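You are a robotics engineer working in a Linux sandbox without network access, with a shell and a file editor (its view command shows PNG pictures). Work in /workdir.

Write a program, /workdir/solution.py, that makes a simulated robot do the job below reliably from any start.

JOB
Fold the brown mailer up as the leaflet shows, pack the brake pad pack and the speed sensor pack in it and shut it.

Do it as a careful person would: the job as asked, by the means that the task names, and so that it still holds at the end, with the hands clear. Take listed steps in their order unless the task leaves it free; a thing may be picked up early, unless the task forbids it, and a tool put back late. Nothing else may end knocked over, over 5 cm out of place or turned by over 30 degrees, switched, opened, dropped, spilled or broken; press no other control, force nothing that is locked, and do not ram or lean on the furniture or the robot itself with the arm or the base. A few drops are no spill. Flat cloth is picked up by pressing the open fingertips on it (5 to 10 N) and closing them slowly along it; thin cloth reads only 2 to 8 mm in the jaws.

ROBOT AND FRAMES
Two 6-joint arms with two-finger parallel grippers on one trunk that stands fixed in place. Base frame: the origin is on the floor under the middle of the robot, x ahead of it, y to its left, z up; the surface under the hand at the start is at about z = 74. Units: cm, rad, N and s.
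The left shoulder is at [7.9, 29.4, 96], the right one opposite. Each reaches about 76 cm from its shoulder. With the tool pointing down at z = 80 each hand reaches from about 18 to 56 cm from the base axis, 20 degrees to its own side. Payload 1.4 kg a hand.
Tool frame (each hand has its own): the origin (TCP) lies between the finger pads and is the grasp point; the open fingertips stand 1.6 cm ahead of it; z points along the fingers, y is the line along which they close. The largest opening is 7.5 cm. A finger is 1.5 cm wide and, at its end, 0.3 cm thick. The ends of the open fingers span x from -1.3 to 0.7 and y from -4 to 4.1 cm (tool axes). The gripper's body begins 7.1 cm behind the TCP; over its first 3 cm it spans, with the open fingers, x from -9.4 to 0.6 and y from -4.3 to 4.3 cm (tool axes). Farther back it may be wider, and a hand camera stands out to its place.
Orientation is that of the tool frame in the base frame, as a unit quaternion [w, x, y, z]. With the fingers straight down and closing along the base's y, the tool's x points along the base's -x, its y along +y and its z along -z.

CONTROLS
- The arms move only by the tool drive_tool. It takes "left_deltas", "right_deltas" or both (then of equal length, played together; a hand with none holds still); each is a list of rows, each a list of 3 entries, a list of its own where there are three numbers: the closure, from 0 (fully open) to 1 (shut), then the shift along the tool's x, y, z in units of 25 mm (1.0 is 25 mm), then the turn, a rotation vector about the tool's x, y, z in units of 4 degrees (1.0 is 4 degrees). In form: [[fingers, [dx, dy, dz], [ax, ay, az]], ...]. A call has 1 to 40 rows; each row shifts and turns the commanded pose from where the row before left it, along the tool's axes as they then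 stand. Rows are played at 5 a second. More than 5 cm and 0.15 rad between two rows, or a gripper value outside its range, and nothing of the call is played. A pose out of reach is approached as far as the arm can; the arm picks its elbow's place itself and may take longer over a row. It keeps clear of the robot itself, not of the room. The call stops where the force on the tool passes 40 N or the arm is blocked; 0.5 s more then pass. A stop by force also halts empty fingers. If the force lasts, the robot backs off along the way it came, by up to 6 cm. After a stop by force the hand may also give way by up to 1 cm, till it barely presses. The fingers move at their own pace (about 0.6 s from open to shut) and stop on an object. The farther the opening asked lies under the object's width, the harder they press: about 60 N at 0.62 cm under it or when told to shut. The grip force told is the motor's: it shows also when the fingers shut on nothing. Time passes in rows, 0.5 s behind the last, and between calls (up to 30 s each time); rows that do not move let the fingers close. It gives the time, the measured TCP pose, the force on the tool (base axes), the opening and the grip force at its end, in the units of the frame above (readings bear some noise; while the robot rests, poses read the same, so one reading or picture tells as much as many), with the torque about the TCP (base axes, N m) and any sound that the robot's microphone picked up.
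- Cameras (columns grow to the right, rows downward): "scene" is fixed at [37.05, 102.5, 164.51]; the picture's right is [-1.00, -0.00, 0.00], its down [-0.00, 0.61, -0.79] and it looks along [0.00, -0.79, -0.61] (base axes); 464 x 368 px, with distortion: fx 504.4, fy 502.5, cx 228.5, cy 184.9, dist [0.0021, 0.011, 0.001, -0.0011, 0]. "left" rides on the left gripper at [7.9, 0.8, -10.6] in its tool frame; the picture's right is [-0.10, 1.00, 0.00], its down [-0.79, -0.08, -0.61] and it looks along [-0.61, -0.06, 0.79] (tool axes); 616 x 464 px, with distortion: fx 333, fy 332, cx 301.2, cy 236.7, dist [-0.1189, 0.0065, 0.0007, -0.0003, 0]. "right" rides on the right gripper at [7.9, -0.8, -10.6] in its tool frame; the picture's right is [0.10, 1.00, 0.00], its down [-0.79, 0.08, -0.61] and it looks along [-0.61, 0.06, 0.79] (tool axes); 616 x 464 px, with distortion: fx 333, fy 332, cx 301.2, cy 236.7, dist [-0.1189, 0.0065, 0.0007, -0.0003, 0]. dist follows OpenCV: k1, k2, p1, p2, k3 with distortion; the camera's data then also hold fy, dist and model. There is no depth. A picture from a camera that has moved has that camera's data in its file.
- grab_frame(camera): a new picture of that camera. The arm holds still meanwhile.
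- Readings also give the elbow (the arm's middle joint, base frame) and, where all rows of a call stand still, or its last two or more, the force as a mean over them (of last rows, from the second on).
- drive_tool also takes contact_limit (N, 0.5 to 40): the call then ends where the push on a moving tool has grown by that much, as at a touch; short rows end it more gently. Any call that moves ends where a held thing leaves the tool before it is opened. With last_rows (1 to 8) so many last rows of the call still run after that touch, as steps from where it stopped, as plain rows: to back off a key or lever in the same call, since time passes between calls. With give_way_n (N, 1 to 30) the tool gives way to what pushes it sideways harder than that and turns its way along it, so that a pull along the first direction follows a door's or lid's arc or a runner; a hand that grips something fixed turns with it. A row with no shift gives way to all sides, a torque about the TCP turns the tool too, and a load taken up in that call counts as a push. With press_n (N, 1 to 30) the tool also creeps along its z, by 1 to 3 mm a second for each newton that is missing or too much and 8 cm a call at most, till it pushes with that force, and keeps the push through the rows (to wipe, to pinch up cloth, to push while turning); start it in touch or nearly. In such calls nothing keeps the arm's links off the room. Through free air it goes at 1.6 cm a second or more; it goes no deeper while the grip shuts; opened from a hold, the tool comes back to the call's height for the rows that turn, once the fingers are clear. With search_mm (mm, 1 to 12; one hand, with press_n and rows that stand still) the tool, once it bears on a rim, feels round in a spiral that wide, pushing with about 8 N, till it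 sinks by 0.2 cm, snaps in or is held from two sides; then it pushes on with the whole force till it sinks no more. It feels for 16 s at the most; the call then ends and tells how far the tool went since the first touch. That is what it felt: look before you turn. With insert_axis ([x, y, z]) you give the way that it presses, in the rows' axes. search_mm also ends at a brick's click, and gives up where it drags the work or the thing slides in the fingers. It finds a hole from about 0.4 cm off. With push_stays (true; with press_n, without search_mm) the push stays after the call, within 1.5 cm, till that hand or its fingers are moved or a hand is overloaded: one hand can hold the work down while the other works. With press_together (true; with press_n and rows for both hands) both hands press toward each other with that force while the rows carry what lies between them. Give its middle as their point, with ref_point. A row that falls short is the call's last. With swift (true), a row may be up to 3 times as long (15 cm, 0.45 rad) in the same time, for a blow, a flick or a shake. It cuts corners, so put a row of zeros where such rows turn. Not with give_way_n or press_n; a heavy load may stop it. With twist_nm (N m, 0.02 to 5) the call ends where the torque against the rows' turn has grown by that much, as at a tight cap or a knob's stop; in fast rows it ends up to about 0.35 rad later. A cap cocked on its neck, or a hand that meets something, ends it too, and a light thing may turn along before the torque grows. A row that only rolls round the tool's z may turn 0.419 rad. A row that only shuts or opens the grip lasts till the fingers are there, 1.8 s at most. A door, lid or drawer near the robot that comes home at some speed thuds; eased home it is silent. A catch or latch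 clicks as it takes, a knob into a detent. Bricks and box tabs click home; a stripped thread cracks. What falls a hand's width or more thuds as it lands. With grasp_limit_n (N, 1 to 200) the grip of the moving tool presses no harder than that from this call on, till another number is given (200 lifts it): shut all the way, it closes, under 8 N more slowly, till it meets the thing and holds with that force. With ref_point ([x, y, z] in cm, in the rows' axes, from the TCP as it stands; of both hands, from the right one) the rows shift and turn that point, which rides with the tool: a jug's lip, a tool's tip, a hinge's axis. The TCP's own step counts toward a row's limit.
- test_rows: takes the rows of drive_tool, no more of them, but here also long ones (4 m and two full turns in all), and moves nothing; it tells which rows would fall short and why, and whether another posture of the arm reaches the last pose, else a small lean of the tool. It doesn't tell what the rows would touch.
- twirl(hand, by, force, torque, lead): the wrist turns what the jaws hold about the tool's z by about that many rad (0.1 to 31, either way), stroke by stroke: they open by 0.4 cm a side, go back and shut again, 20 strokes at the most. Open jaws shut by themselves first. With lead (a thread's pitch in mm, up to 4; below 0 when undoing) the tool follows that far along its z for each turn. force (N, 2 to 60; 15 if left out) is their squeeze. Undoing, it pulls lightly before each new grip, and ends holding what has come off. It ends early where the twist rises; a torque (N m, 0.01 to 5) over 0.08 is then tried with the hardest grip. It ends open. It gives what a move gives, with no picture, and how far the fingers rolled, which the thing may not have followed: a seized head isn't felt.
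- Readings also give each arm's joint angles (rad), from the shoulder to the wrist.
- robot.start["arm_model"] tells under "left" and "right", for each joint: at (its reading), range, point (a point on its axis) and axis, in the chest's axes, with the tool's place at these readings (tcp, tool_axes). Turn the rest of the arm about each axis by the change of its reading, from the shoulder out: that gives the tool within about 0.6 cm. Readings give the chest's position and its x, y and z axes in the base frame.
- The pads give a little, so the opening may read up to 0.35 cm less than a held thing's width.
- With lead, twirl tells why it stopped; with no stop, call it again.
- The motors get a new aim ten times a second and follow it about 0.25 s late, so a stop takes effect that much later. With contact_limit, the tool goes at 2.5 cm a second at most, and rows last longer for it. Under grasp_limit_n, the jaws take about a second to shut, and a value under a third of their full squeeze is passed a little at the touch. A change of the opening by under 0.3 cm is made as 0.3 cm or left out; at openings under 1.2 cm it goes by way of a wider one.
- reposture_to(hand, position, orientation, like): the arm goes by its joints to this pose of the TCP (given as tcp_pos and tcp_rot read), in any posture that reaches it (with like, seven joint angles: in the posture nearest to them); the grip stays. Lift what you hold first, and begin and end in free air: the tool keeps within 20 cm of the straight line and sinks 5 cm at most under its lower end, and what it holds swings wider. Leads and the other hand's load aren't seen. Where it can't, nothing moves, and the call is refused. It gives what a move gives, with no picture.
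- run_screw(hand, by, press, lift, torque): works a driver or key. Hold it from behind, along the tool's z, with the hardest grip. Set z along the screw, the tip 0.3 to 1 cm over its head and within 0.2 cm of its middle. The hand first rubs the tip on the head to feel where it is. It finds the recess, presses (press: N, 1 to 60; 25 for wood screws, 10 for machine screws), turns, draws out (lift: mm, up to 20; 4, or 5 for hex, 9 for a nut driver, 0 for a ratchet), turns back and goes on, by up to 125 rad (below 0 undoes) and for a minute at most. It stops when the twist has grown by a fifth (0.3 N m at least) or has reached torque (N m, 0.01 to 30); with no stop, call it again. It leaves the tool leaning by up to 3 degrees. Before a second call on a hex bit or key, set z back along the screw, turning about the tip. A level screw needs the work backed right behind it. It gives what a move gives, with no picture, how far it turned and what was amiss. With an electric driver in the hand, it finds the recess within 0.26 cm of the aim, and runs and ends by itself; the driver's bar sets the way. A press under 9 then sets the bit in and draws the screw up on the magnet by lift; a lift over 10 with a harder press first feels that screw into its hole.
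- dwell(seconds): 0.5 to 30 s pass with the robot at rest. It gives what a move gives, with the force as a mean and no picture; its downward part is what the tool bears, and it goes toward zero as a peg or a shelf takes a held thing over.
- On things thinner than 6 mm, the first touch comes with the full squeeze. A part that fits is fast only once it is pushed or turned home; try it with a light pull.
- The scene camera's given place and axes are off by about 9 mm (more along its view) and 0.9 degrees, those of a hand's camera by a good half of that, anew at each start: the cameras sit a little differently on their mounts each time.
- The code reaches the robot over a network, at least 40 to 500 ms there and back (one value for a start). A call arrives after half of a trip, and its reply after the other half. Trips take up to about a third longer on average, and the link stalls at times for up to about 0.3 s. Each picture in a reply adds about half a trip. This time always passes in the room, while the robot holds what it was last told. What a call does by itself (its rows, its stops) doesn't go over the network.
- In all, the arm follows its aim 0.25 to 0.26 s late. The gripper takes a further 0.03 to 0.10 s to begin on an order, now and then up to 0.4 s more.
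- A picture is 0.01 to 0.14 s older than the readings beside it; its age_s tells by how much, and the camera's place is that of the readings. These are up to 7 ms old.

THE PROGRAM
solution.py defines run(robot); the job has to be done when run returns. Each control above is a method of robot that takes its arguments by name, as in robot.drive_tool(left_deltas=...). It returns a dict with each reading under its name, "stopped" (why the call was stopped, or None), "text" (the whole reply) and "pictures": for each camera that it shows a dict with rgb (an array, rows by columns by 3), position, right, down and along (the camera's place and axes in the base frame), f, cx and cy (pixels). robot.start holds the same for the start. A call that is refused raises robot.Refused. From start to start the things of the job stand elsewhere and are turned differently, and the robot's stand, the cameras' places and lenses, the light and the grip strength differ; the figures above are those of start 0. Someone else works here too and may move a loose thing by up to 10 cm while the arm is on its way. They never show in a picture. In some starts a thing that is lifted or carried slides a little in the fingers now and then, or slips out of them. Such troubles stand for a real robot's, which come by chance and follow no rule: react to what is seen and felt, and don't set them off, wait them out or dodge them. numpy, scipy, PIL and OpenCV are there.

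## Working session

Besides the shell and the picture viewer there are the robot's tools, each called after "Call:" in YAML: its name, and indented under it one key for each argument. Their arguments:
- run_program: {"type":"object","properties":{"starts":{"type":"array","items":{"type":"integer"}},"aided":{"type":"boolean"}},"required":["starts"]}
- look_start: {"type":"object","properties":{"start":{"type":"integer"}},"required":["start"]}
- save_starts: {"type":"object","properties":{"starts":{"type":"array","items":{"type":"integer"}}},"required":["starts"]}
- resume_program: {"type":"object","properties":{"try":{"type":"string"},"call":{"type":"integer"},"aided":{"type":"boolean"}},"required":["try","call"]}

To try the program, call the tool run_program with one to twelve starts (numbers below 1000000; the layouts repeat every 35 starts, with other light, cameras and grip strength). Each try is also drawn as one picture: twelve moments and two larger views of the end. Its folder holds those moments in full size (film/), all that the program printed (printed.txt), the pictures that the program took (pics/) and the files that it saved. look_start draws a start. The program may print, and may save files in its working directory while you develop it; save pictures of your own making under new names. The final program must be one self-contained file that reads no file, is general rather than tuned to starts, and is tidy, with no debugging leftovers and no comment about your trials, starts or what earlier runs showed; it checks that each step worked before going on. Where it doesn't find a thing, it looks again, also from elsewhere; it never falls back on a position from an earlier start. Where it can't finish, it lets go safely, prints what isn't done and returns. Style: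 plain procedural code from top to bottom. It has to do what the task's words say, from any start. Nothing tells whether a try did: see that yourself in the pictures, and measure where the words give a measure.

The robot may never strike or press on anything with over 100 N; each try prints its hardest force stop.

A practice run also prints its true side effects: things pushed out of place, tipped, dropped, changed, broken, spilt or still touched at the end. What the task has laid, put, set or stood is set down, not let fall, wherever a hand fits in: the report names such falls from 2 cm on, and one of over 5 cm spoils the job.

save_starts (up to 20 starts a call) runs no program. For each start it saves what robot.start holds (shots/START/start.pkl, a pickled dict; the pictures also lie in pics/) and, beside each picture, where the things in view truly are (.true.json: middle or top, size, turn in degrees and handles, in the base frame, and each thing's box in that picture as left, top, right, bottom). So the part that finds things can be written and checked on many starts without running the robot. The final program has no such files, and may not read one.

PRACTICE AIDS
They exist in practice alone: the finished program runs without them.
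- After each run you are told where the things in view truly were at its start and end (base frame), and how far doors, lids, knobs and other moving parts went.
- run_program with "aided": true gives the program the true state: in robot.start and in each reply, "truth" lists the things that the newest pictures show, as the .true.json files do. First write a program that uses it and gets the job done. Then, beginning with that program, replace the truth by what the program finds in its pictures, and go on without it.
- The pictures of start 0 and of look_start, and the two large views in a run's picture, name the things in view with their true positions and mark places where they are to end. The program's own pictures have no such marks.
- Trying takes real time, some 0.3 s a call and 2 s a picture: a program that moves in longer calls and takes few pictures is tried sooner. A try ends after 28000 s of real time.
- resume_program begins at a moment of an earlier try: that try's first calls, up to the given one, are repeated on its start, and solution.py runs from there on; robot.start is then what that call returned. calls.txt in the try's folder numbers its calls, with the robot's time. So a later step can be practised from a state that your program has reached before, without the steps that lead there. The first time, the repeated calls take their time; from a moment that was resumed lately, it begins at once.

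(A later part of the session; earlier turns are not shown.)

```bash
cd /workdir; cat src/i_packs.py src/j_place.py src/x_dev.py
```

```text
# ---------------------------------------------------------------- the packs

def at_pack(x, y, yaw, height, **more):
    """The stop of a hand over a pack that lies, in the mailer's frame, with its length along a heading."""
    return stop([x, y, 0.45 + height], turn("z", yaw - 90), sway=0.03, **more)


def pose_in_mailer(pack):
    return np.r_[to_mailer(pack["at"])[:2], pack["yaw"] - S["box"][2]]


def find_pack(name):
    """Makes sure that a pack's place is known, by looking from here or else from elsewhere."""
    if name in S["packs"] or note_pack(name, [look(hand) for hand in HANDS]) or note_pack(name, views_round(2)):
        return
    if not any(note_pack(name, look_round(headings)) for headings in SWEEPS):
        raise Hitch("the %s is not to be seen" % name)


def taking_way(name, pose, height):
    width, more = S["packs"][name]["size"][1], dict(grip=(name,), touch=("base",))
    gape = min(width + 2.6, JAW)
    return [at_pack(*pose, 7, opening=gape), at_pack(*pose, 2.6, opening=gape, exact=0.25, **more),
            at_pack(*pose, 0.1, opening=gape, step=0.4, pause=0.2, near=1.1, **more), at_pack(*pose, 0.1, opening=width - 0.55, rows=4, pause=0.2, **more),
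            at_pack(*pose, height, opening=width - 0.55, **more)]


def putting_way(name, pose, floor, height):
    width, more = S["packs"][name]["size"][1], dict(grip=(name,), touch=("base",))
    way = [at_pack(*pose, z, opening=width - 0.55, exact=0.25, **more) for z in (height, floor + 1.1)]
    way[1]["near"] = 1.2
    way.append(at_pack(*pose, floor, opening=width - 0.55, step=0.4, **more))
    return way + [at_pack(*pose, z, opening=width + 0.9, **more) for z in (floor, floor + 1, max(height, 8))]


def plan_carry(name, goals, height):
    """How a hand takes a pack to the first of some goals (x, y, heading, floor) that it can: (plan, turn, goal), or None."""
    start, options = pose_in_mailer(S["packs"][name]), straddles([1, 0, 0], np.arange(-45, 46, 2.5))
    takes = [(half, taking_way(name, start + [0, 0, half], height)) for half in (0, 180)]
    takes = [(half, way) for half, way in takes if any(rate(hand, way, options, 1) for hand in HANDS)]
    for goal in goals if takes else []:
        plans = [(best_plan(way + putting_way(name, goal[:3], goal[3], height), options), half, goal) for half, way in takes]
        plans = [plan for plan in plans if plan[0] and plan[0]["score"] > 0.15]
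        if plans:
            return max(plans, key=lambda plan: plan[0]["score"] - plan[0]["cost"])


def carry_pack(name, plan, half, goal, height):
    """Takes a pack, as it is seen from above it, and sets it down, as it is seen in the hand."""
    hand, expected = plan["hand"], pose_in_mailer(S["packs"][name]) + [0, 0, half]
    dev_plan(plan)
    travel(hand, in_room(plan, taking_way(name, expected, height))[0])
    if not note_pack(name, [look(hand)]):
        raise Hitch("the pack is not where it was")
    change = pose_in_mailer(S["packs"][name]) - expected
    change[2] = wrap(2 * change[2]) / 2
    if np.abs(change * [1, 1, 0.2]).max() > 3:
        raise Hitch("the pack has moved")
    take, put = taking_way(name, expected + change, height), putting_way(name, goal[:3], goal[3], height)
    del S["packs"][name]
    go(plan, take[1:-1])
    if abs(S[hand]["opening"] - take[-1]["opening"] - 0.4) > 0.7 or S[hand]["squeeze"] < 8:
        raise Hitch("the fingers did not close on the pack")
    S[hand]["load"] = 3.5
    go(plan, take[-1:])
    if height > 5:
        travel(hand, in_room(plan, put)[0])
        view = look(hand)
        track([view, look(OTHER[hand])])
        tip = pose_of(hand)[0]
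        sight = sight_pack(name, developed(view), tip[2] - 0.55, 0.5)
        slid = to_mailer(sight["at"]) - to_mailer(tip) + [0, 0, 0.55] if sight["miss"] < 0.5 else np.zeros(3)
        dev_note("slid", slid, sight)
        put = [dict(s, tip=s["tip"] - np.clip(slid, [0, -3, -1], [0, 3, 0])) for s in put]
    go(plan, put[:1])
    if S[hand]["squeeze"] < 8:
        raise Hitch("the pack has slipped out")
    go(plan, put[1:3])
    S[hand]["load"] = 0.0
    go(plan, [dict(put[3], rows=3)] + put[4:])


def pull_pack(name):
    """A fingertip on a pack that no hand can take draws it nearer and turns it."""
    pack = S["packs"][name]
    hand = "left" if pack["at"][1] > 0 else "right"
    toward = np.array([36, 22 * SIDE[hand], TABLE]) - pack["at"]
    toward, top = (toward * min(1, 11 / np.linalg.norm(toward))) @ box_frame(S["box"])[1], to_mailer(pack["at"]) + [0, 0, pack["size"][2]]
    end = turn("z", pose_in_mailer(pack)[2])[:, 0]
    top, more = top + 1.5 * end * np.sign(end @ toward), dict(grip=(name,))
    way = [stop(top + 6 * UP), stop(top + UP, exact=0.3, **more), stop(top, step=0.3, **more), stop(top, force=-5 * UP, **more),
           stop(top + toward, force=3 * unit(toward) - 5 * UP, step=0.8, **more), stop(top + toward, **more), stop(top + toward + 6 * UP)]
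    plan = choose(way, pokes([1, 0], range(0, 360, 30), (0, 20, 35, 50), 0))
    del S["packs"][name]
    travel(plan["hand"], in_room(plan, way)[0])
    go(plan, way[1:])


def in_the_way(places):
    """Whether packs at some places would be in the way of the mailer or the hands."""
    return np.min([np.linalg.norm(places[..., :2] - middle, axis=-1) for middle in S["needed"]], 0) < 31


def park(name):
    """Sets a pack aside, where it is out of the way and easy to take again."""
    find_pack(name)
    places, goals = GRID[::3, ::3].reshape(-1, 3), []
    reach = places[:, :2] - np.c_[6 + 0 * places[:, 0], 30 * np.sign(places[:, 1])]
    cost = np.linalg.norm(places - S["packs"][name]["at"], axis=1) / 4 + np.abs(np.linalg.norm(reach, axis=1) - 36)
    fine = (S["inside"][cell(places)] > 7) & (S["apart"][cell(places)] > 7) & ~in_the_way(places) & (cost < 45) & (places[:, 0] > 8)
    for other, pack in S["packs"].items():
        fine &= (other == name) | (np.linalg.norm(places - pack["at"], axis=1) > 13)
    for shift in ((2.5, 0, 0), (-2.5, 0, 0), (0, 2.5, 0), (0, -2.5, 0)):
        fine &= ~in_the_way(places + shift)
    for k in [k for k in np.argsort(cost) if fine[k]][:60:2]:
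        goals.append(np.r_[to_mailer(places[k])[:2], np.degrees(np.arctan2(reach[k, 1], reach[k, 0])) - S["box"][2], 0.0])
    carry = plan_carry(name, goals, 2.8)
    if carry:
        carry_pack(name, *carry, 2.8)
    else:
        pull_pack(name)
    find_pack(name)


def in_box(name):
    return name in S["packs"] and (np.abs(to_mailer(S["packs"][name]["at"])) < [7, 3.2, 2.6]).all()


def put_in(name, side):
    """Lays a pack in one half of the box."""
    find_pack(name)
    if not in_box(name):
        carry = plan_carry(name, [np.array([2.95 * side, 0.5 * PACKS[name][0] - 4.15, 90, 0.3])], 9)
        if not carry:
            return park(name)
        carry_pack(name, *carry, 9)
        withdraw()
        find_pack(name)


# ---------------------------------------------------------------- where the mailer is folded

def corners_of(box, folds):
    R, t = placed(box, folds)
    return np.concatenate([np.c_[panel["corners"], 0 * panel["limits"]] @ R[k].T + t[k] for k, panel in enumerate(PANELS.values())])


def cleared(box):
    """A pose of the mailer, shifted as far as it takes to keep it off other things."""
    for _ in range(12):
        corners = corners_of(box, S["folds"])
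        gaps = gap_to_things(corners)
        if gaps.min() > 1.5:
            break
        box = box + np.r_[unit(box[:2] - corners[gaps.argmin(), :2]), 0]
    return box


def change_to(goal):
    return np.r_[goal[:2] - S["box"][:2], wrap(goal[2] - S["box"][2])]


def near_to(goal, slack):
    return np.linalg.norm(change_to(goal) * [1, 1, 0.35]) < slack


def passage(change, count, pivot=(0, 0, 0)):
    """The mailer's poses on its way through a change of place and heading, turning about a point of its own."""
    def swing(heading):
        return np.r_[(turn("z", heading) @ pivot)[:2], 0]

    start = S["box"]
    first, last = start + swing(start[2]), start + change + swing(start[2] + change[2])
    poses = [first + (last - first) * t for t in np.linspace(0, 1, count)]
    return [start] + [cleared(pose - swing(pose[2])) for pose in poses[1:]]


def walls_can_rise(box):
    """Whether the hands have room to raise the first walls of the blank at a pose."""
    kept = S["box"], S["packs"]
    S["box"], S["packs"] = box, {}
    plans = plan_walls()
    S["box"], S["packs"] = kept
    return bool(plans) and min(plan["score"] for plan in plans) > 0.55


MIDDLE = np.array([0, 6.0, 0])


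def choose_places():
    """Picks the pose for the blank's first folds and the place for all the rest, and notes the room that these need."""
    places = GRID[(GRID[..., 0] > 37) & (GRID[..., 0] < 52) & (np.abs(GRID[..., 1]) < 25)][:, :2]
    inside, apart = S["inside"][cell(places)], S["apart"][cell(places)]
    cost = np.abs(places[:, 0] - 42) / 2 + np.abs(places[:, 1]) / 6 + np.maximum(12 - inside, 0) + np.maximum(17 - apart, 0) / 2
    S["home"], trials = np.r_[places[cost.argmin()], -90], []
    for (x, y), room in zip(places, inside):
        for side in (1, -1) if x % 2 == y % 2 == 0 else ():
            box = np.array([x, y, 90 + 58 * side + 1.15 * y])
            crowded = max(2.5 - gap_to_things(corners_of(box, FLAT)).min(), 0) + max(15 - room, 0)
            effort = np.abs(change_to(box) * [0.05, 0.05, 0.02]).sum() + np.linalg.norm(box[:2] - S["home"][:2]) / 5
            trials.append((crowded + effort + max(-side * y, 0) / 3, *box))
    for _, *box in sorted(trials)[:40:2]:
        if walls_can_rise(np.array(box)):
            middles = [pose[:2] + (turn("z", pose[2]) @ MIDDLE)[:2] for pose in passage(change_to(np.array(box)), 9, MIDDLE)]
            S["needed"] = middles[2:] + [S["home"][:2] + [0, y] for y in (-3, 3)]
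            return np.array(box)
    raise Hitch("could not find room to fold the mailer")


SPOTS = np.array([(x * side, y, 0) for x, y in ((18, 0), (12, 0), (11, 8), (11, -8), (5, -8), (4, 3), (9, 17), (4, 24), (3, 14)) for side in (1, -1)], float)


def plan_drag(poses):
    """Where two fingertips press on the blank to take it through some poses; or None."""
    places = np.array([origin + SPOTS @ B.T for origin, B in map(box_frame, poses)])
    borne, options = S["inside"][cell(places)].min(0) > 2.5, []
    across = places[..., 1].mean(0) - places[:, borne, 1].mean()
    for hand in HANDS:
        options.append(holds([(*spot, abs(SIDE[hand] * y - 13) / 40) for spot, y in zip(SPOTS[borne], across[borne]) if SIDE[hand] * y > 4]))
    way = [stop([0, 0, 0.3], force=-7 * UP, box=pose, touch=ALL) for pose in poses]
    plan = all(options) and best_plan(way, options[0], way, options[1], hands=["left"])
    return plan if plan and plan["score"] > 0.2 else None


def drag_blank(goal):
    """Two fingertips press on the blank and slide it toward a pose, as far as they can in one stroke."""
    change = change_to(goal)
    shares = [(shift, min(turning, 75 / max(abs(change[2]), 1))) for shift in (1, 0.6, 0.3, 0) for turning in (1, 0.6, 0.3, 0.15, 0)]
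    for shift, turning in sorted(shares, key=lambda s: np.abs(change * [1 - s[0], 1 - s[0], 0.3 - 0.3 * s[1]]).sum())[:-1]:
        poses = passage(change * [shift, shift, turning], 6, MIDDLE)
        plan = plan_drag(poses)
        if plan:
            break
    else:
        raise Hitch("the hands cannot both reach the blank")
    dev_plan(plan)
    plans, aims = (plan, plan["other"]), {}
    for plan in plans:
        approach(plan, stop([0, 0, 5]))
    for plan in plans:
        go(plan, [stop([0, 0, 1.2]), stop([0, 0, 0.3], step=0.3), stop([0, 0, 0.3], force=-7 * UP)])
    rows = int(np.abs(change * [shift, shift, 0.3 * turning]).sum() / 5) + 2
    for plan in plans:
        way = in_room(plan, [stop([0, 0, 0.3], box=pose, rows=rows) for pose in poses])
        for before, after in zip(way[:-1], way[1:]):
            step = after["tip"] - before["tip"]
            after["force"] = np.r_[4.2 * step / (np.linalg.norm(step) + 0.2) - 7 * UP, 0, 0, 0]
        aims[plan["hand"]] = against_friction(plan["hand"], route_through(plan["hand"], way[1:]))
    play(aims)
    S["box"] = poses[-1]
    for hand in HANDS:
        let_go(hand)


import pickle, time, copy
np.set_printoptions(precision=1, suppress=True, linewidth=200)
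NAMES={'front wall':'front','back wall':'back','lid':'lid','tuck flap':'tuck'}
for w,m in (('right','+'),('left','-')):
    NAMES.update({w+' front ear':'front ear'+m,w+' back ear':'back ear'+m,w+' lid wing':'wing'+m,w+' outer wall':'outer'+m,w+' wall top':'top'+m,w+' inner wall':'inner'+m})
DEV={'log':None,'adopt':False,'scene':False,'n':0}
def say(*a):
    line=' '.join(str(x) for x in ('t%.0f'%S['reply']['t'],)+a)
    if DEV['log']: DEV['log'].write(line+'\n'); DEV['log'].flush()
    else: print(line)
def dev_reply(reply):
    if reply['stopped'] or 'out of reach' in reply['text']:
        say('STOP',(reply['stopped'] or '').split(';')[0][11:90],[l[-110:] for l in reply['text'].split('\n') if 'reach' in l] or '')
        if 'left the tool' not in (reply['stopped'] or ''):
            h='left' if 'left hand' in (reply['stopped'] or '') else 'right'
            say('  at',h,pose_of(h)[0],to_mailer(pose_of(h)[0]),'q',S[h]['q'],'F',np.array(reply[h+'_wrist_force']),'want',S[h]['force'][:3],(reply['stopped'] or '')[85:300])
    if reply.get('heard'): say('HEARD',reply['heard'])
def ang(R): return 'tilt%.0f az%.0f'%(np.degrees(np.arccos(np.clip(-R[2,2],-1,1))),np.degrees(np.arctan2(R[1,2],R[0,2])))
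def dev_plan(p):
    o=p.get('other')
    if 'reply' in S: say('plan',p['hand'],'%.2f'%p['score'],p['shift'],ang(p['axes']),'| %s %s'%(o['shift'],ang(o['axes'])) if o and 'axes' in o else '')
def dev_travel(hand,n,m):
    if m<0: say('travel',hand,n,'%.2f'%m)
def dev_note(*a): say(*a)
def dev_step(what): mark(what)
def read_truth(r):
    return {t['name'].replace('brown mailer ','').replace('brown mailer','base'):t for t in r.get('truth') or []}
def rep(h,tag=''):
    o,B=box_frame(S['box']); a=S[h]
    say(tag,h[0],'tip',to_mailer(pose_of(h)[0]),'F',B.T@S['reply'][h+'_wrist_force'],'op',a['opening'],a['squeeze'],*(['model',B.T@reading(h),'q',a['q']] if S.get('model') else []))
def dev_stop(h,goal):
    if S.get('verbose') and S.get('only',h)==h:
        rep(h,'%s'%to_mailer(goal['tip']))
        if (S['verbose']>2 or S.get('cam')) and (goal.get('touch') or goal.get('grip')): peek(cams=S.get('cam',(h,)))
class Counted:
    def __init__(s,robot,n=0): s.r=robot; s.last=robot.start; s.n=n; s.start=robot.start; s.Refused=robot.Refused
    def __getattr__(s,name):
        def call(**k):
            s.n+=1
            s.last=getattr(s.r,name)(**k)
            return s.last
        return call
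def snapshot(): return copy.deepcopy({k:v for k,v in S.items() if k not in('robot','reply')})
def mark(tag):
    say('MARK',tag,'call',S['robot'].n)
    pickle.dump(snapshot(),open('state_%d.pkl'%S['robot'].n,'wb'))
def run_dir(run):
    import glob
    return glob.glob('/workdir/runs/%s'%(run if isinstance(run,str) else '%03d_*'%run))[0]
def resume(robot,run,call):
    S.clear(); S.update(pickle.load(open(run_dir(run)+'/state_%d.pkl'%call,'rb')))
    S['robot']=Counted(robot,call); S['reply']=dict(robot.start); S.setdefault('fixed',{}); S['verbose']=0; S.pop('only',0); S.pop('cam',0); DEV['log']=open('log.txt','w')
    old={h:S[h]['q'].copy() for h in HANDS}; wait(0.5)
    if max(np.abs(old[h]-S[h]['q']).max() for h in HANDS)>.015: say('REPLAY DIFFERS',[(S[h]['q']-old[h])*1e3 for h in HANDS])
def begin(robot):
    set_up(Counted(robot)); DEV['log']=open('log.txt','w')
CENTRES={'base':(0,0),'lid':(0,16.94),'tuck':(0,24.97),'back':(0,8.55),'front':(0,-8.5)}
for s_,m in ((1,'+'),(-1,'-')): CENTRES.update({n+m:(s_*x,y) for n,(x,y) in {'wing':(10.31,17.04),'front ear':(11.47,-8.42),'back ear':(11.47,8.45),'outer':(12.22,0),'top':(15.46,0),'inner':(18.57,0)}.items()})
def true_state(T,folds,box):
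    folds=dict(folds); known={NAMES[n]:t['now'] for n,t in T.items() if n in NAMES}; folds.update(known)
    pts={NAMES.get(n,n):np.array(t['centre']) for n,t in T.items() if n in NAMES or n=='base'}
    free=[n for n in folds if n not in known]; x0=np.array([folds[n] for n in free])
    if 'base' in T: box=np.r_[T['base']['centre'][:2],box[2]+wrap(T['base']['yaw']-box[2])]
    def res(x):
        o,B=box_frame(x[:3]); pl=folded(dict(folds,**dict(zip(free,x[3:]))))
        return np.concatenate([o+B@(pl[n][0]@np.r_[CENTRES[n],MID]+pl[n][1])-p for n,p in pts.items()]+[(x[3:]-x0)*.002,(x[:3]-box)*.002])
    r=least_squares(res,np.r_[box,x0]); folds.update(zip(free,r.x[3:]))
    if abs(folds['base'])<.8: folds['base']=0.
    return r.x[:3],folds,np.abs(r.fun).max()
def short(n): return n.replace('front ear','fe').replace('back ear','be')
def show(folds): return ' '.join('%s=%.0f'%(short(n),a) for n,a in folds.items() if abs(a)>1.5)
def peek(tag='',cams=('scene',),quiet=False):
    T={}
    for c in cams: T.update(read_truth(S['robot'].grab_frame(camera=c)))
    box,folds,e=true_state(T,S['folds'],S['box'])
    if not quiet: say('  TRUE',tag,box,show({n+'?'*(n!='base' and n not in [NAMES.get(k) for k in T]):a for n,a in folds.items() if tag or abs(a-S.get('shown',FLAT)[n])>1.5}))
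    if not quiet: S['shown']={n:a if tag or abs(a-S.get('shown',FLAT)[n])>1.5 else S.get('shown',FLAT)[n] for n,a in folds.items()}
    return box,folds
_view_of=view_of
def view_of(hand,picture):
    raw=dict(hand=hand,picture=dict(picture,rgb=cv2.imencode('.png',np.asarray(picture['rgb']))[1]),arms={h:{k:S[h][k] for k in('q','lag','opening')} for h in HANDS},truth=getattr(S['robot'],'last',{}).get('truth'),t=S['reply']['t'],call=S['robot'].n)
    v=_view_of(hand,picture); v['raw']=raw; return v
def cook(raw):
    for h in HANDS: S[h].update(raw['arms'][h])
    v=_view_of(raw['hand'],dict(raw['picture'],rgb=cv2.imdecode(raw['picture']['rgb'],1))); v['raw']=raw; return v
def compare(T,worked=()):
    if not T: return ''
    box,folds,e=true_state(T,S['folds'],S['box']); known=[NAMES[n] for n in T if n in NAMES]+['base']; wk=[n for k in worked or () for n in np.atleast_1d(k)]
    d=S['box']-box; d[2]=wrap(d[2])
    return 'err%s %s'%(d,' '.join('%s=%.0f/%.0f'%(short(n),S['folds'][n],folds[n]) for n in known if abs(S['folds'][n]-folds[n])>3 or n in wk and len(wk)<5))
_track=track
def track(views,worked=None,stir=1.0):
    before=snapshot(); t0=time.process_time(); ok=_track(views,worked,stir); T={}
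    for v in views: T.update(read_truth(v['raw']))
    if DEV['scene']: T.update(read_truth(S['robot'].grab_frame(camera='scene')))
    if DEV['log']:
        for k in ('inside','apart'): before.pop(k)
        pickle.dump(dict(S=before,raws=[v['raw'] for v in views],worked=worked,stir=stir,T=T),open('obs_%04d.pkl'%S['robot'].n,'wb'))
    say(' obs%d'%S['robot'].n,''.join(v['hand'][0] for v in views),'%.2f'%S['share'],'' if ok else 'LOST',S['box'],compare(T,worked) or ' '.join('%s=%.0f'%(short(n),S['folds'][n]) for k in worked or () for n in np.atleast_1d(k)),'cpu%.0f'%(time.process_time()-t0) if time.process_time()-t0>2 else '')
    return ok
_note_pack=note_pack
def note_pack(name,views):
    ok=_note_pack(name,views); T={}
    for v in views: T.update(read_truth(v['raw']))
    p=S['packs'].get(name)
    say(' pack',name[:5],(p['at'],round(p['yaw']),p['size'][2],round(p['miss'],2)) if ok else 'LOST',(T[name]['centre'],T[name]['yaw']) if name in T else '')
    return ok
def stages(first,last=99):
    try:
        for st in STAGES[first:last+1]:
            st(); say('DONE',st.__name__,show(S['folds'])); mark(st.__name__)
    except Hitch as e:
        say('GAVE UP',e); print('GAVE UP',e); hands_off()
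    withdraw()
_print=print
def print(*a):
    _print(*a)
    if DEV['log']: say('!',*a)
def reading(h):
    a=S[h]; J=jacobian(h,a['q']); J[:3]/=100
    return np.linalg.solve(J.T,STIFFNESS*(a['aim']-a['q']))[:3]
```

```bash
cd /workdir; cat off.py; cat sm.py; cat lg.sh; cat sub.py; ls runs | tail -20
```

```text
import glob
exec(compile(''.join(open(f).read() for f in sorted(glob.glob('/workdir/src/[a-w]_*.py'))+['/workdir/src/x_dev.py']),'all','exec'))
def play(aims,**o):
    for h,s in aims.items():
        a=S[h]; a['aim'],a['asked']=s[-1]; a['opening']=a['asked']; a['q']=S[h].get('last',a['aim']); a['lag']=np.zeros(6)
    S['reply']['t']+=.2*max(len(s) for s in aims.values())+.7
    return True
_af=against_friction
def against_friction(hand,route):
    S[hand]['last']=route[-1][0]; return _af(hand,route)
def settle(*a,**k): pass
def wait(s): pass
def mark(*a): pass
def look(hand): return {'hand':hand}
def developed(v): return v
def track(*a,**k): return True
def sight_pack(*a,**k): return {'miss':9}
def note_pack(name,views):
    S['packs'][name]=dict(S['true'][name]); return True
_cp=carry_pack
def carry_pack(name,plan,half,goal,height):
    global note_pack
    old=note_pack; n=[0]
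    def note_pack(name,views):
        n[0]+=1
        if n[0]==2: S['true'][name].update(at=to_room([goal[0],goal[1],goal[3]]),yaw=goal[2]+S['box'][2]); say('carried',name[:5],S['true'][name]['at'])
        return old(name,views)
    for h in HANDS: S[h]['squeeze']=50
    try: _cp(name,plan,half,goal,height)
    finally: note_pack=old
_pp=pull_pack
def pull_pack(name):
    p=S['true'][name]; _pp(name); h='left' if p['at'][1]>0 else 'right'; t=np.array([36,22*SIDE[h],TABLE])-p['at']; p['at']=p['at']+t*min(1,11/np.linalg.norm(t)); say('pulled',name[:5],p['at'])
_go=go
def go(plan,way):
    _go(plan,way)
    if way and way[-1]['opening']<1.1 and way[-1]['opening']>.8: S['clicks']=1
def layout(n):
    import json
    class R: start=pickle.load(open('/workdir/shots/%d/start.pkl'%n,'rb'))
    set_up(R); S['reply']=dict(S['reply']); S['robot']=Fake(); T={}
    for f in glob.glob('/workdir/shots/%d/pics/*.true.json'%n):
        d=json.load(open(f))
        for t in (d if isinstance(d,list) else d.get('things',[])): T[t['name']]=t
    S['true']={k:dict(at=np.r_[T[k]['centre'][:2],TABLE],yaw=T[k]['yaw'],size=PACKS[k]) for k in PACKS}
    S['packs']=copy.deepcopy(S['true']); S['box']=np.r_[T['brown mailer']['centre'][:2],T['brown mailer']['yaw']]
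    m=glob.glob('/workdir/maps/%d.pkl'%n)
    if m: S['inside'],S['apart']=pickle.load(open(m[0],'rb'))
    else: S['inside']=GRID[...,0]-22
def survey(): pass
def state(run,call):
    S.clear(); S.update(pickle.load(open(run_dir(run)+'/state_%d.pkl'%call,'rb'))); S['reply']={'t':0}; S.setdefault('fixed',{}); S['verbose']=0; S.pop('only',0); S.pop('cam',0); S['robot']=Fake(); S['true']=copy.deepcopy(S['packs'])
_choose=choose
def choose(way,options,*a,**k):
    try: return _choose(way,options,*a,**k)
    except Hitch:
        if S.get('why',1):
            for h in HANDS: print(' why',h,'each',[len(rate(h,[s],options,999)) for s in way],'cum',[len(rate(h,way[:i+1],options,999)) for i in range(len(way))],'other',len(rate(OTHER[h],a[0],a[1],999)) if a and a[0] else '')
        raise
class Fake:
    n=0; start={'t':0}
    def grab_frame(s,**k): return {}
def resume(robot,run,call): state(run,call); S['robot']=Fake()
def peek(*a,**k): return S['box'],S['folds']
def rep(*a,**k): pass
class Planned(Exception): pass
def score_of(f,n=1):
    """scores of the first n plans that f makes"""
    global dev_plan
    import copy
    got=[]; old=dev_plan; keep=copy.deepcopy({k:v for k,v in S.items() if k!='robot'}); S['why']=0
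    def dev_plan(p):
        got.append(p)
        if len(got)>=n: raise Planned
    try: f()
    except (Planned,Hitch): pass
    dev_plan=old; S.pop('hold',None); S.update(keep)
    return got
def explain(hand,way,options,top=2):
    """per stop: joint room, body gap, card clearance (and which) for the best options"""
    res=[]
    for o in options:
        row=[]
        for s in in_room(dict(axes=o[0],shift=o[2] if len(o)>2 else np.zeros(3)),way):
            q,room=inverse(hand,s['tip']-TIP*s['R'][:,2],s['R'])
            row.append((q,(room-.03)/.15,(gap_to_body(hand,q)-.8-np.linalg.norm(s['force'])/8)/2.5,s))
        if min(min(r[1],r[2]) for r in row)<-1.5: continue
        cl=[clearance(*arm_balls(hand,r[0],r[3]['opening']),r[3]) for r in row]
        res.append((min(min(r[1],r[2],c) for r,c in zip(row,cl)),o,row,cl))
    for sc,o,row,cl in sorted(res,key=lambda r:-r[0])[:top]:
        out=[]
        for k,(r,c) in enumerate(zip(row,cl)):
            if min(r[1],r[2],c)<max(sc+.3,.5):
                if c<min(r[1],r[2]):
                    C,rad=arm_balls(hand,r[0],r[3]['opening']); at=r[3]; worst=(9,)
                    for n in list(PANELS):
                        if n in at.get('grip',()) or n in at.get('touch',()) or n in at.get('clasp',()): continue
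                        g=dict(gaps_to_card(to_mailer(C,at.get('box')),dict(S['folds'],**at.get('folds',{}))))[n]-rad
                        if n in SWAYING: g=g-at.get('sway',.1)*np.maximum(C[:,2]-77,0)
                        g=g/np.where(np.arange(len(rad))<FINGERS,.5,1.3); i=g.argmin()
                        worst=min(worst,(g[i],n,'fing' if i<FINGERS else 'body' if i<FINGERS+14 else 'cam' if i<FINGERS+17 else 'arm'))
                    out.append('%d:%.1f %s'%(k,c,'/'.join(worst[1:]) if worst[0]<c+.05 else 'touched/table'))
                else: out.append('%d:%s%.1f'%(k,'joint' if r[1]<r[2] else 'chest',min(r[1],r[2]))+(' q%s'%r[0][3:].round(1) if r[1]<r[2] else ''))
        print(' %s %.2f %s |'%(hand,sc,ang(o[0])),'; '.join(out))
def why(f,top=2):
    global choose
    old=choose
    def choose(way,options,ow=None,oo=None,hands=HANDS):
        for h in hands: explain(h,way,options,top)
        if ow:
            print(' other:')
            for h in hands: explain(OTHER[h],ow,oo,1)
        raise Planned
    try: f()
    except Planned: pass
    choose=old
print=_print
import sys,glob,re
for pre in sys.argv[1:]:
  for d in sorted(glob.glob('/workdir/runs/%s*'%pre)):
    try: L=open(d+'/log.txt').read().replace('np.float64','').replace('array','').split('\n')
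    except: continue
    out=[]; last=''; plan=''; worst=0
    for l in L:
        w=l.split()
        if len(w)<2: continue
        if w[1].startswith('obs'):
            if 'LOST' in l: out.append('LOST@'+w[1][3:])
            m=re.search(r'err\[(.*?)\](.*)',l)
            if m:
                e=[abs(float(x)) for x in m.group(1).split()]; last=re.sub(r'cpu\d+','',m.group(2)).strip()
                if max(e[0],e[1],e[2]/3)>.8: out.append('ERR%s@%s'%(e,w[1][3:]))
        elif w[1]=='plan':
            if float(w[3])<.35: out.append('p%s'%w[3])
        elif w[1]=='MARK':
            if '_' in w[2]: out.append('#%s %s\n  '%(w[2],w[0]))
            else: out.append('%s{%s}%s;'%(''.join(x[:4] for x in w[2:-2] if x not in('the','a')),last[:70],w[-1])); last=''
        elif w[1]=='!': out.append('!'+' '.join(w[2:]))
        elif w[1]=='HEARD': out.append('H:'+' '.join(w[2:])[:25])
        elif w[1]=='STOP' and 'left the tool' not in l: out.append('STOP(%s %s)'%(w[0],' '.join(w[2:])[:60]))
        elif w[1]=='travel' and float(w[4])<-.3: out.append('trav%s@%s'%(w[4],w[0]))
        elif w[1]=='pack' and 'LOST' in l: out.append('packLOST')
    print('==',d.split('/')[-1],' '.join(out))
    p=open(d+'/printed.txt').read()
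    if 'Traceback' in p or 'Error' in p: print(p[-600:])
# usage: lg.sh RUNDIRPREFIX FROM TO [WIDTH]
for d in runs/$1*; do echo -n "== $d"; sed 's/np.float64//g; s/array//g; s/  */ /g; s/\[ /[/g; s/ \]/]/g' $d/log.txt | awk -v a=${2:-0} -v b=${3:-99999} '{t=substr($1,2)+0} t>=a && t<=b' | awk '/ TRUE /{sub(/^t[0-9]+ TRUE/,"");printf " =>%s",$0;next}/ MARK /{printf " M%s",$NF;next}{printf "\n%s",$0}END{print ""}' | cut -c1-${4:-170}; done
def sub(f,*pairs):
    s=open('/workdir/src/'+f).read()
    for a,b in pairs:
        assert s.count(a)==1,(f,a,s.count(a))
        s=s.replace(a,b)
    open('/workdir/src/'+f,'w').write(s)
def cut(f,a,b,new):
    s=open('/workdir/src/'+f).read()
    i=s.index(a); j=s.index(b,i) if b else len(s)
    open('/workdir/src/'+f,'w').write(s[:i]+new+s[j:])
085_start0
086_start0
087_start0
088_start0
089_start0
090_start0
091_start1
091_start2
091_start3
091_start5
092_start1
092_start2
092_start3
092_start4
093_start2
094_start3
095_start3
096_start3
097_start3
098_start3
```

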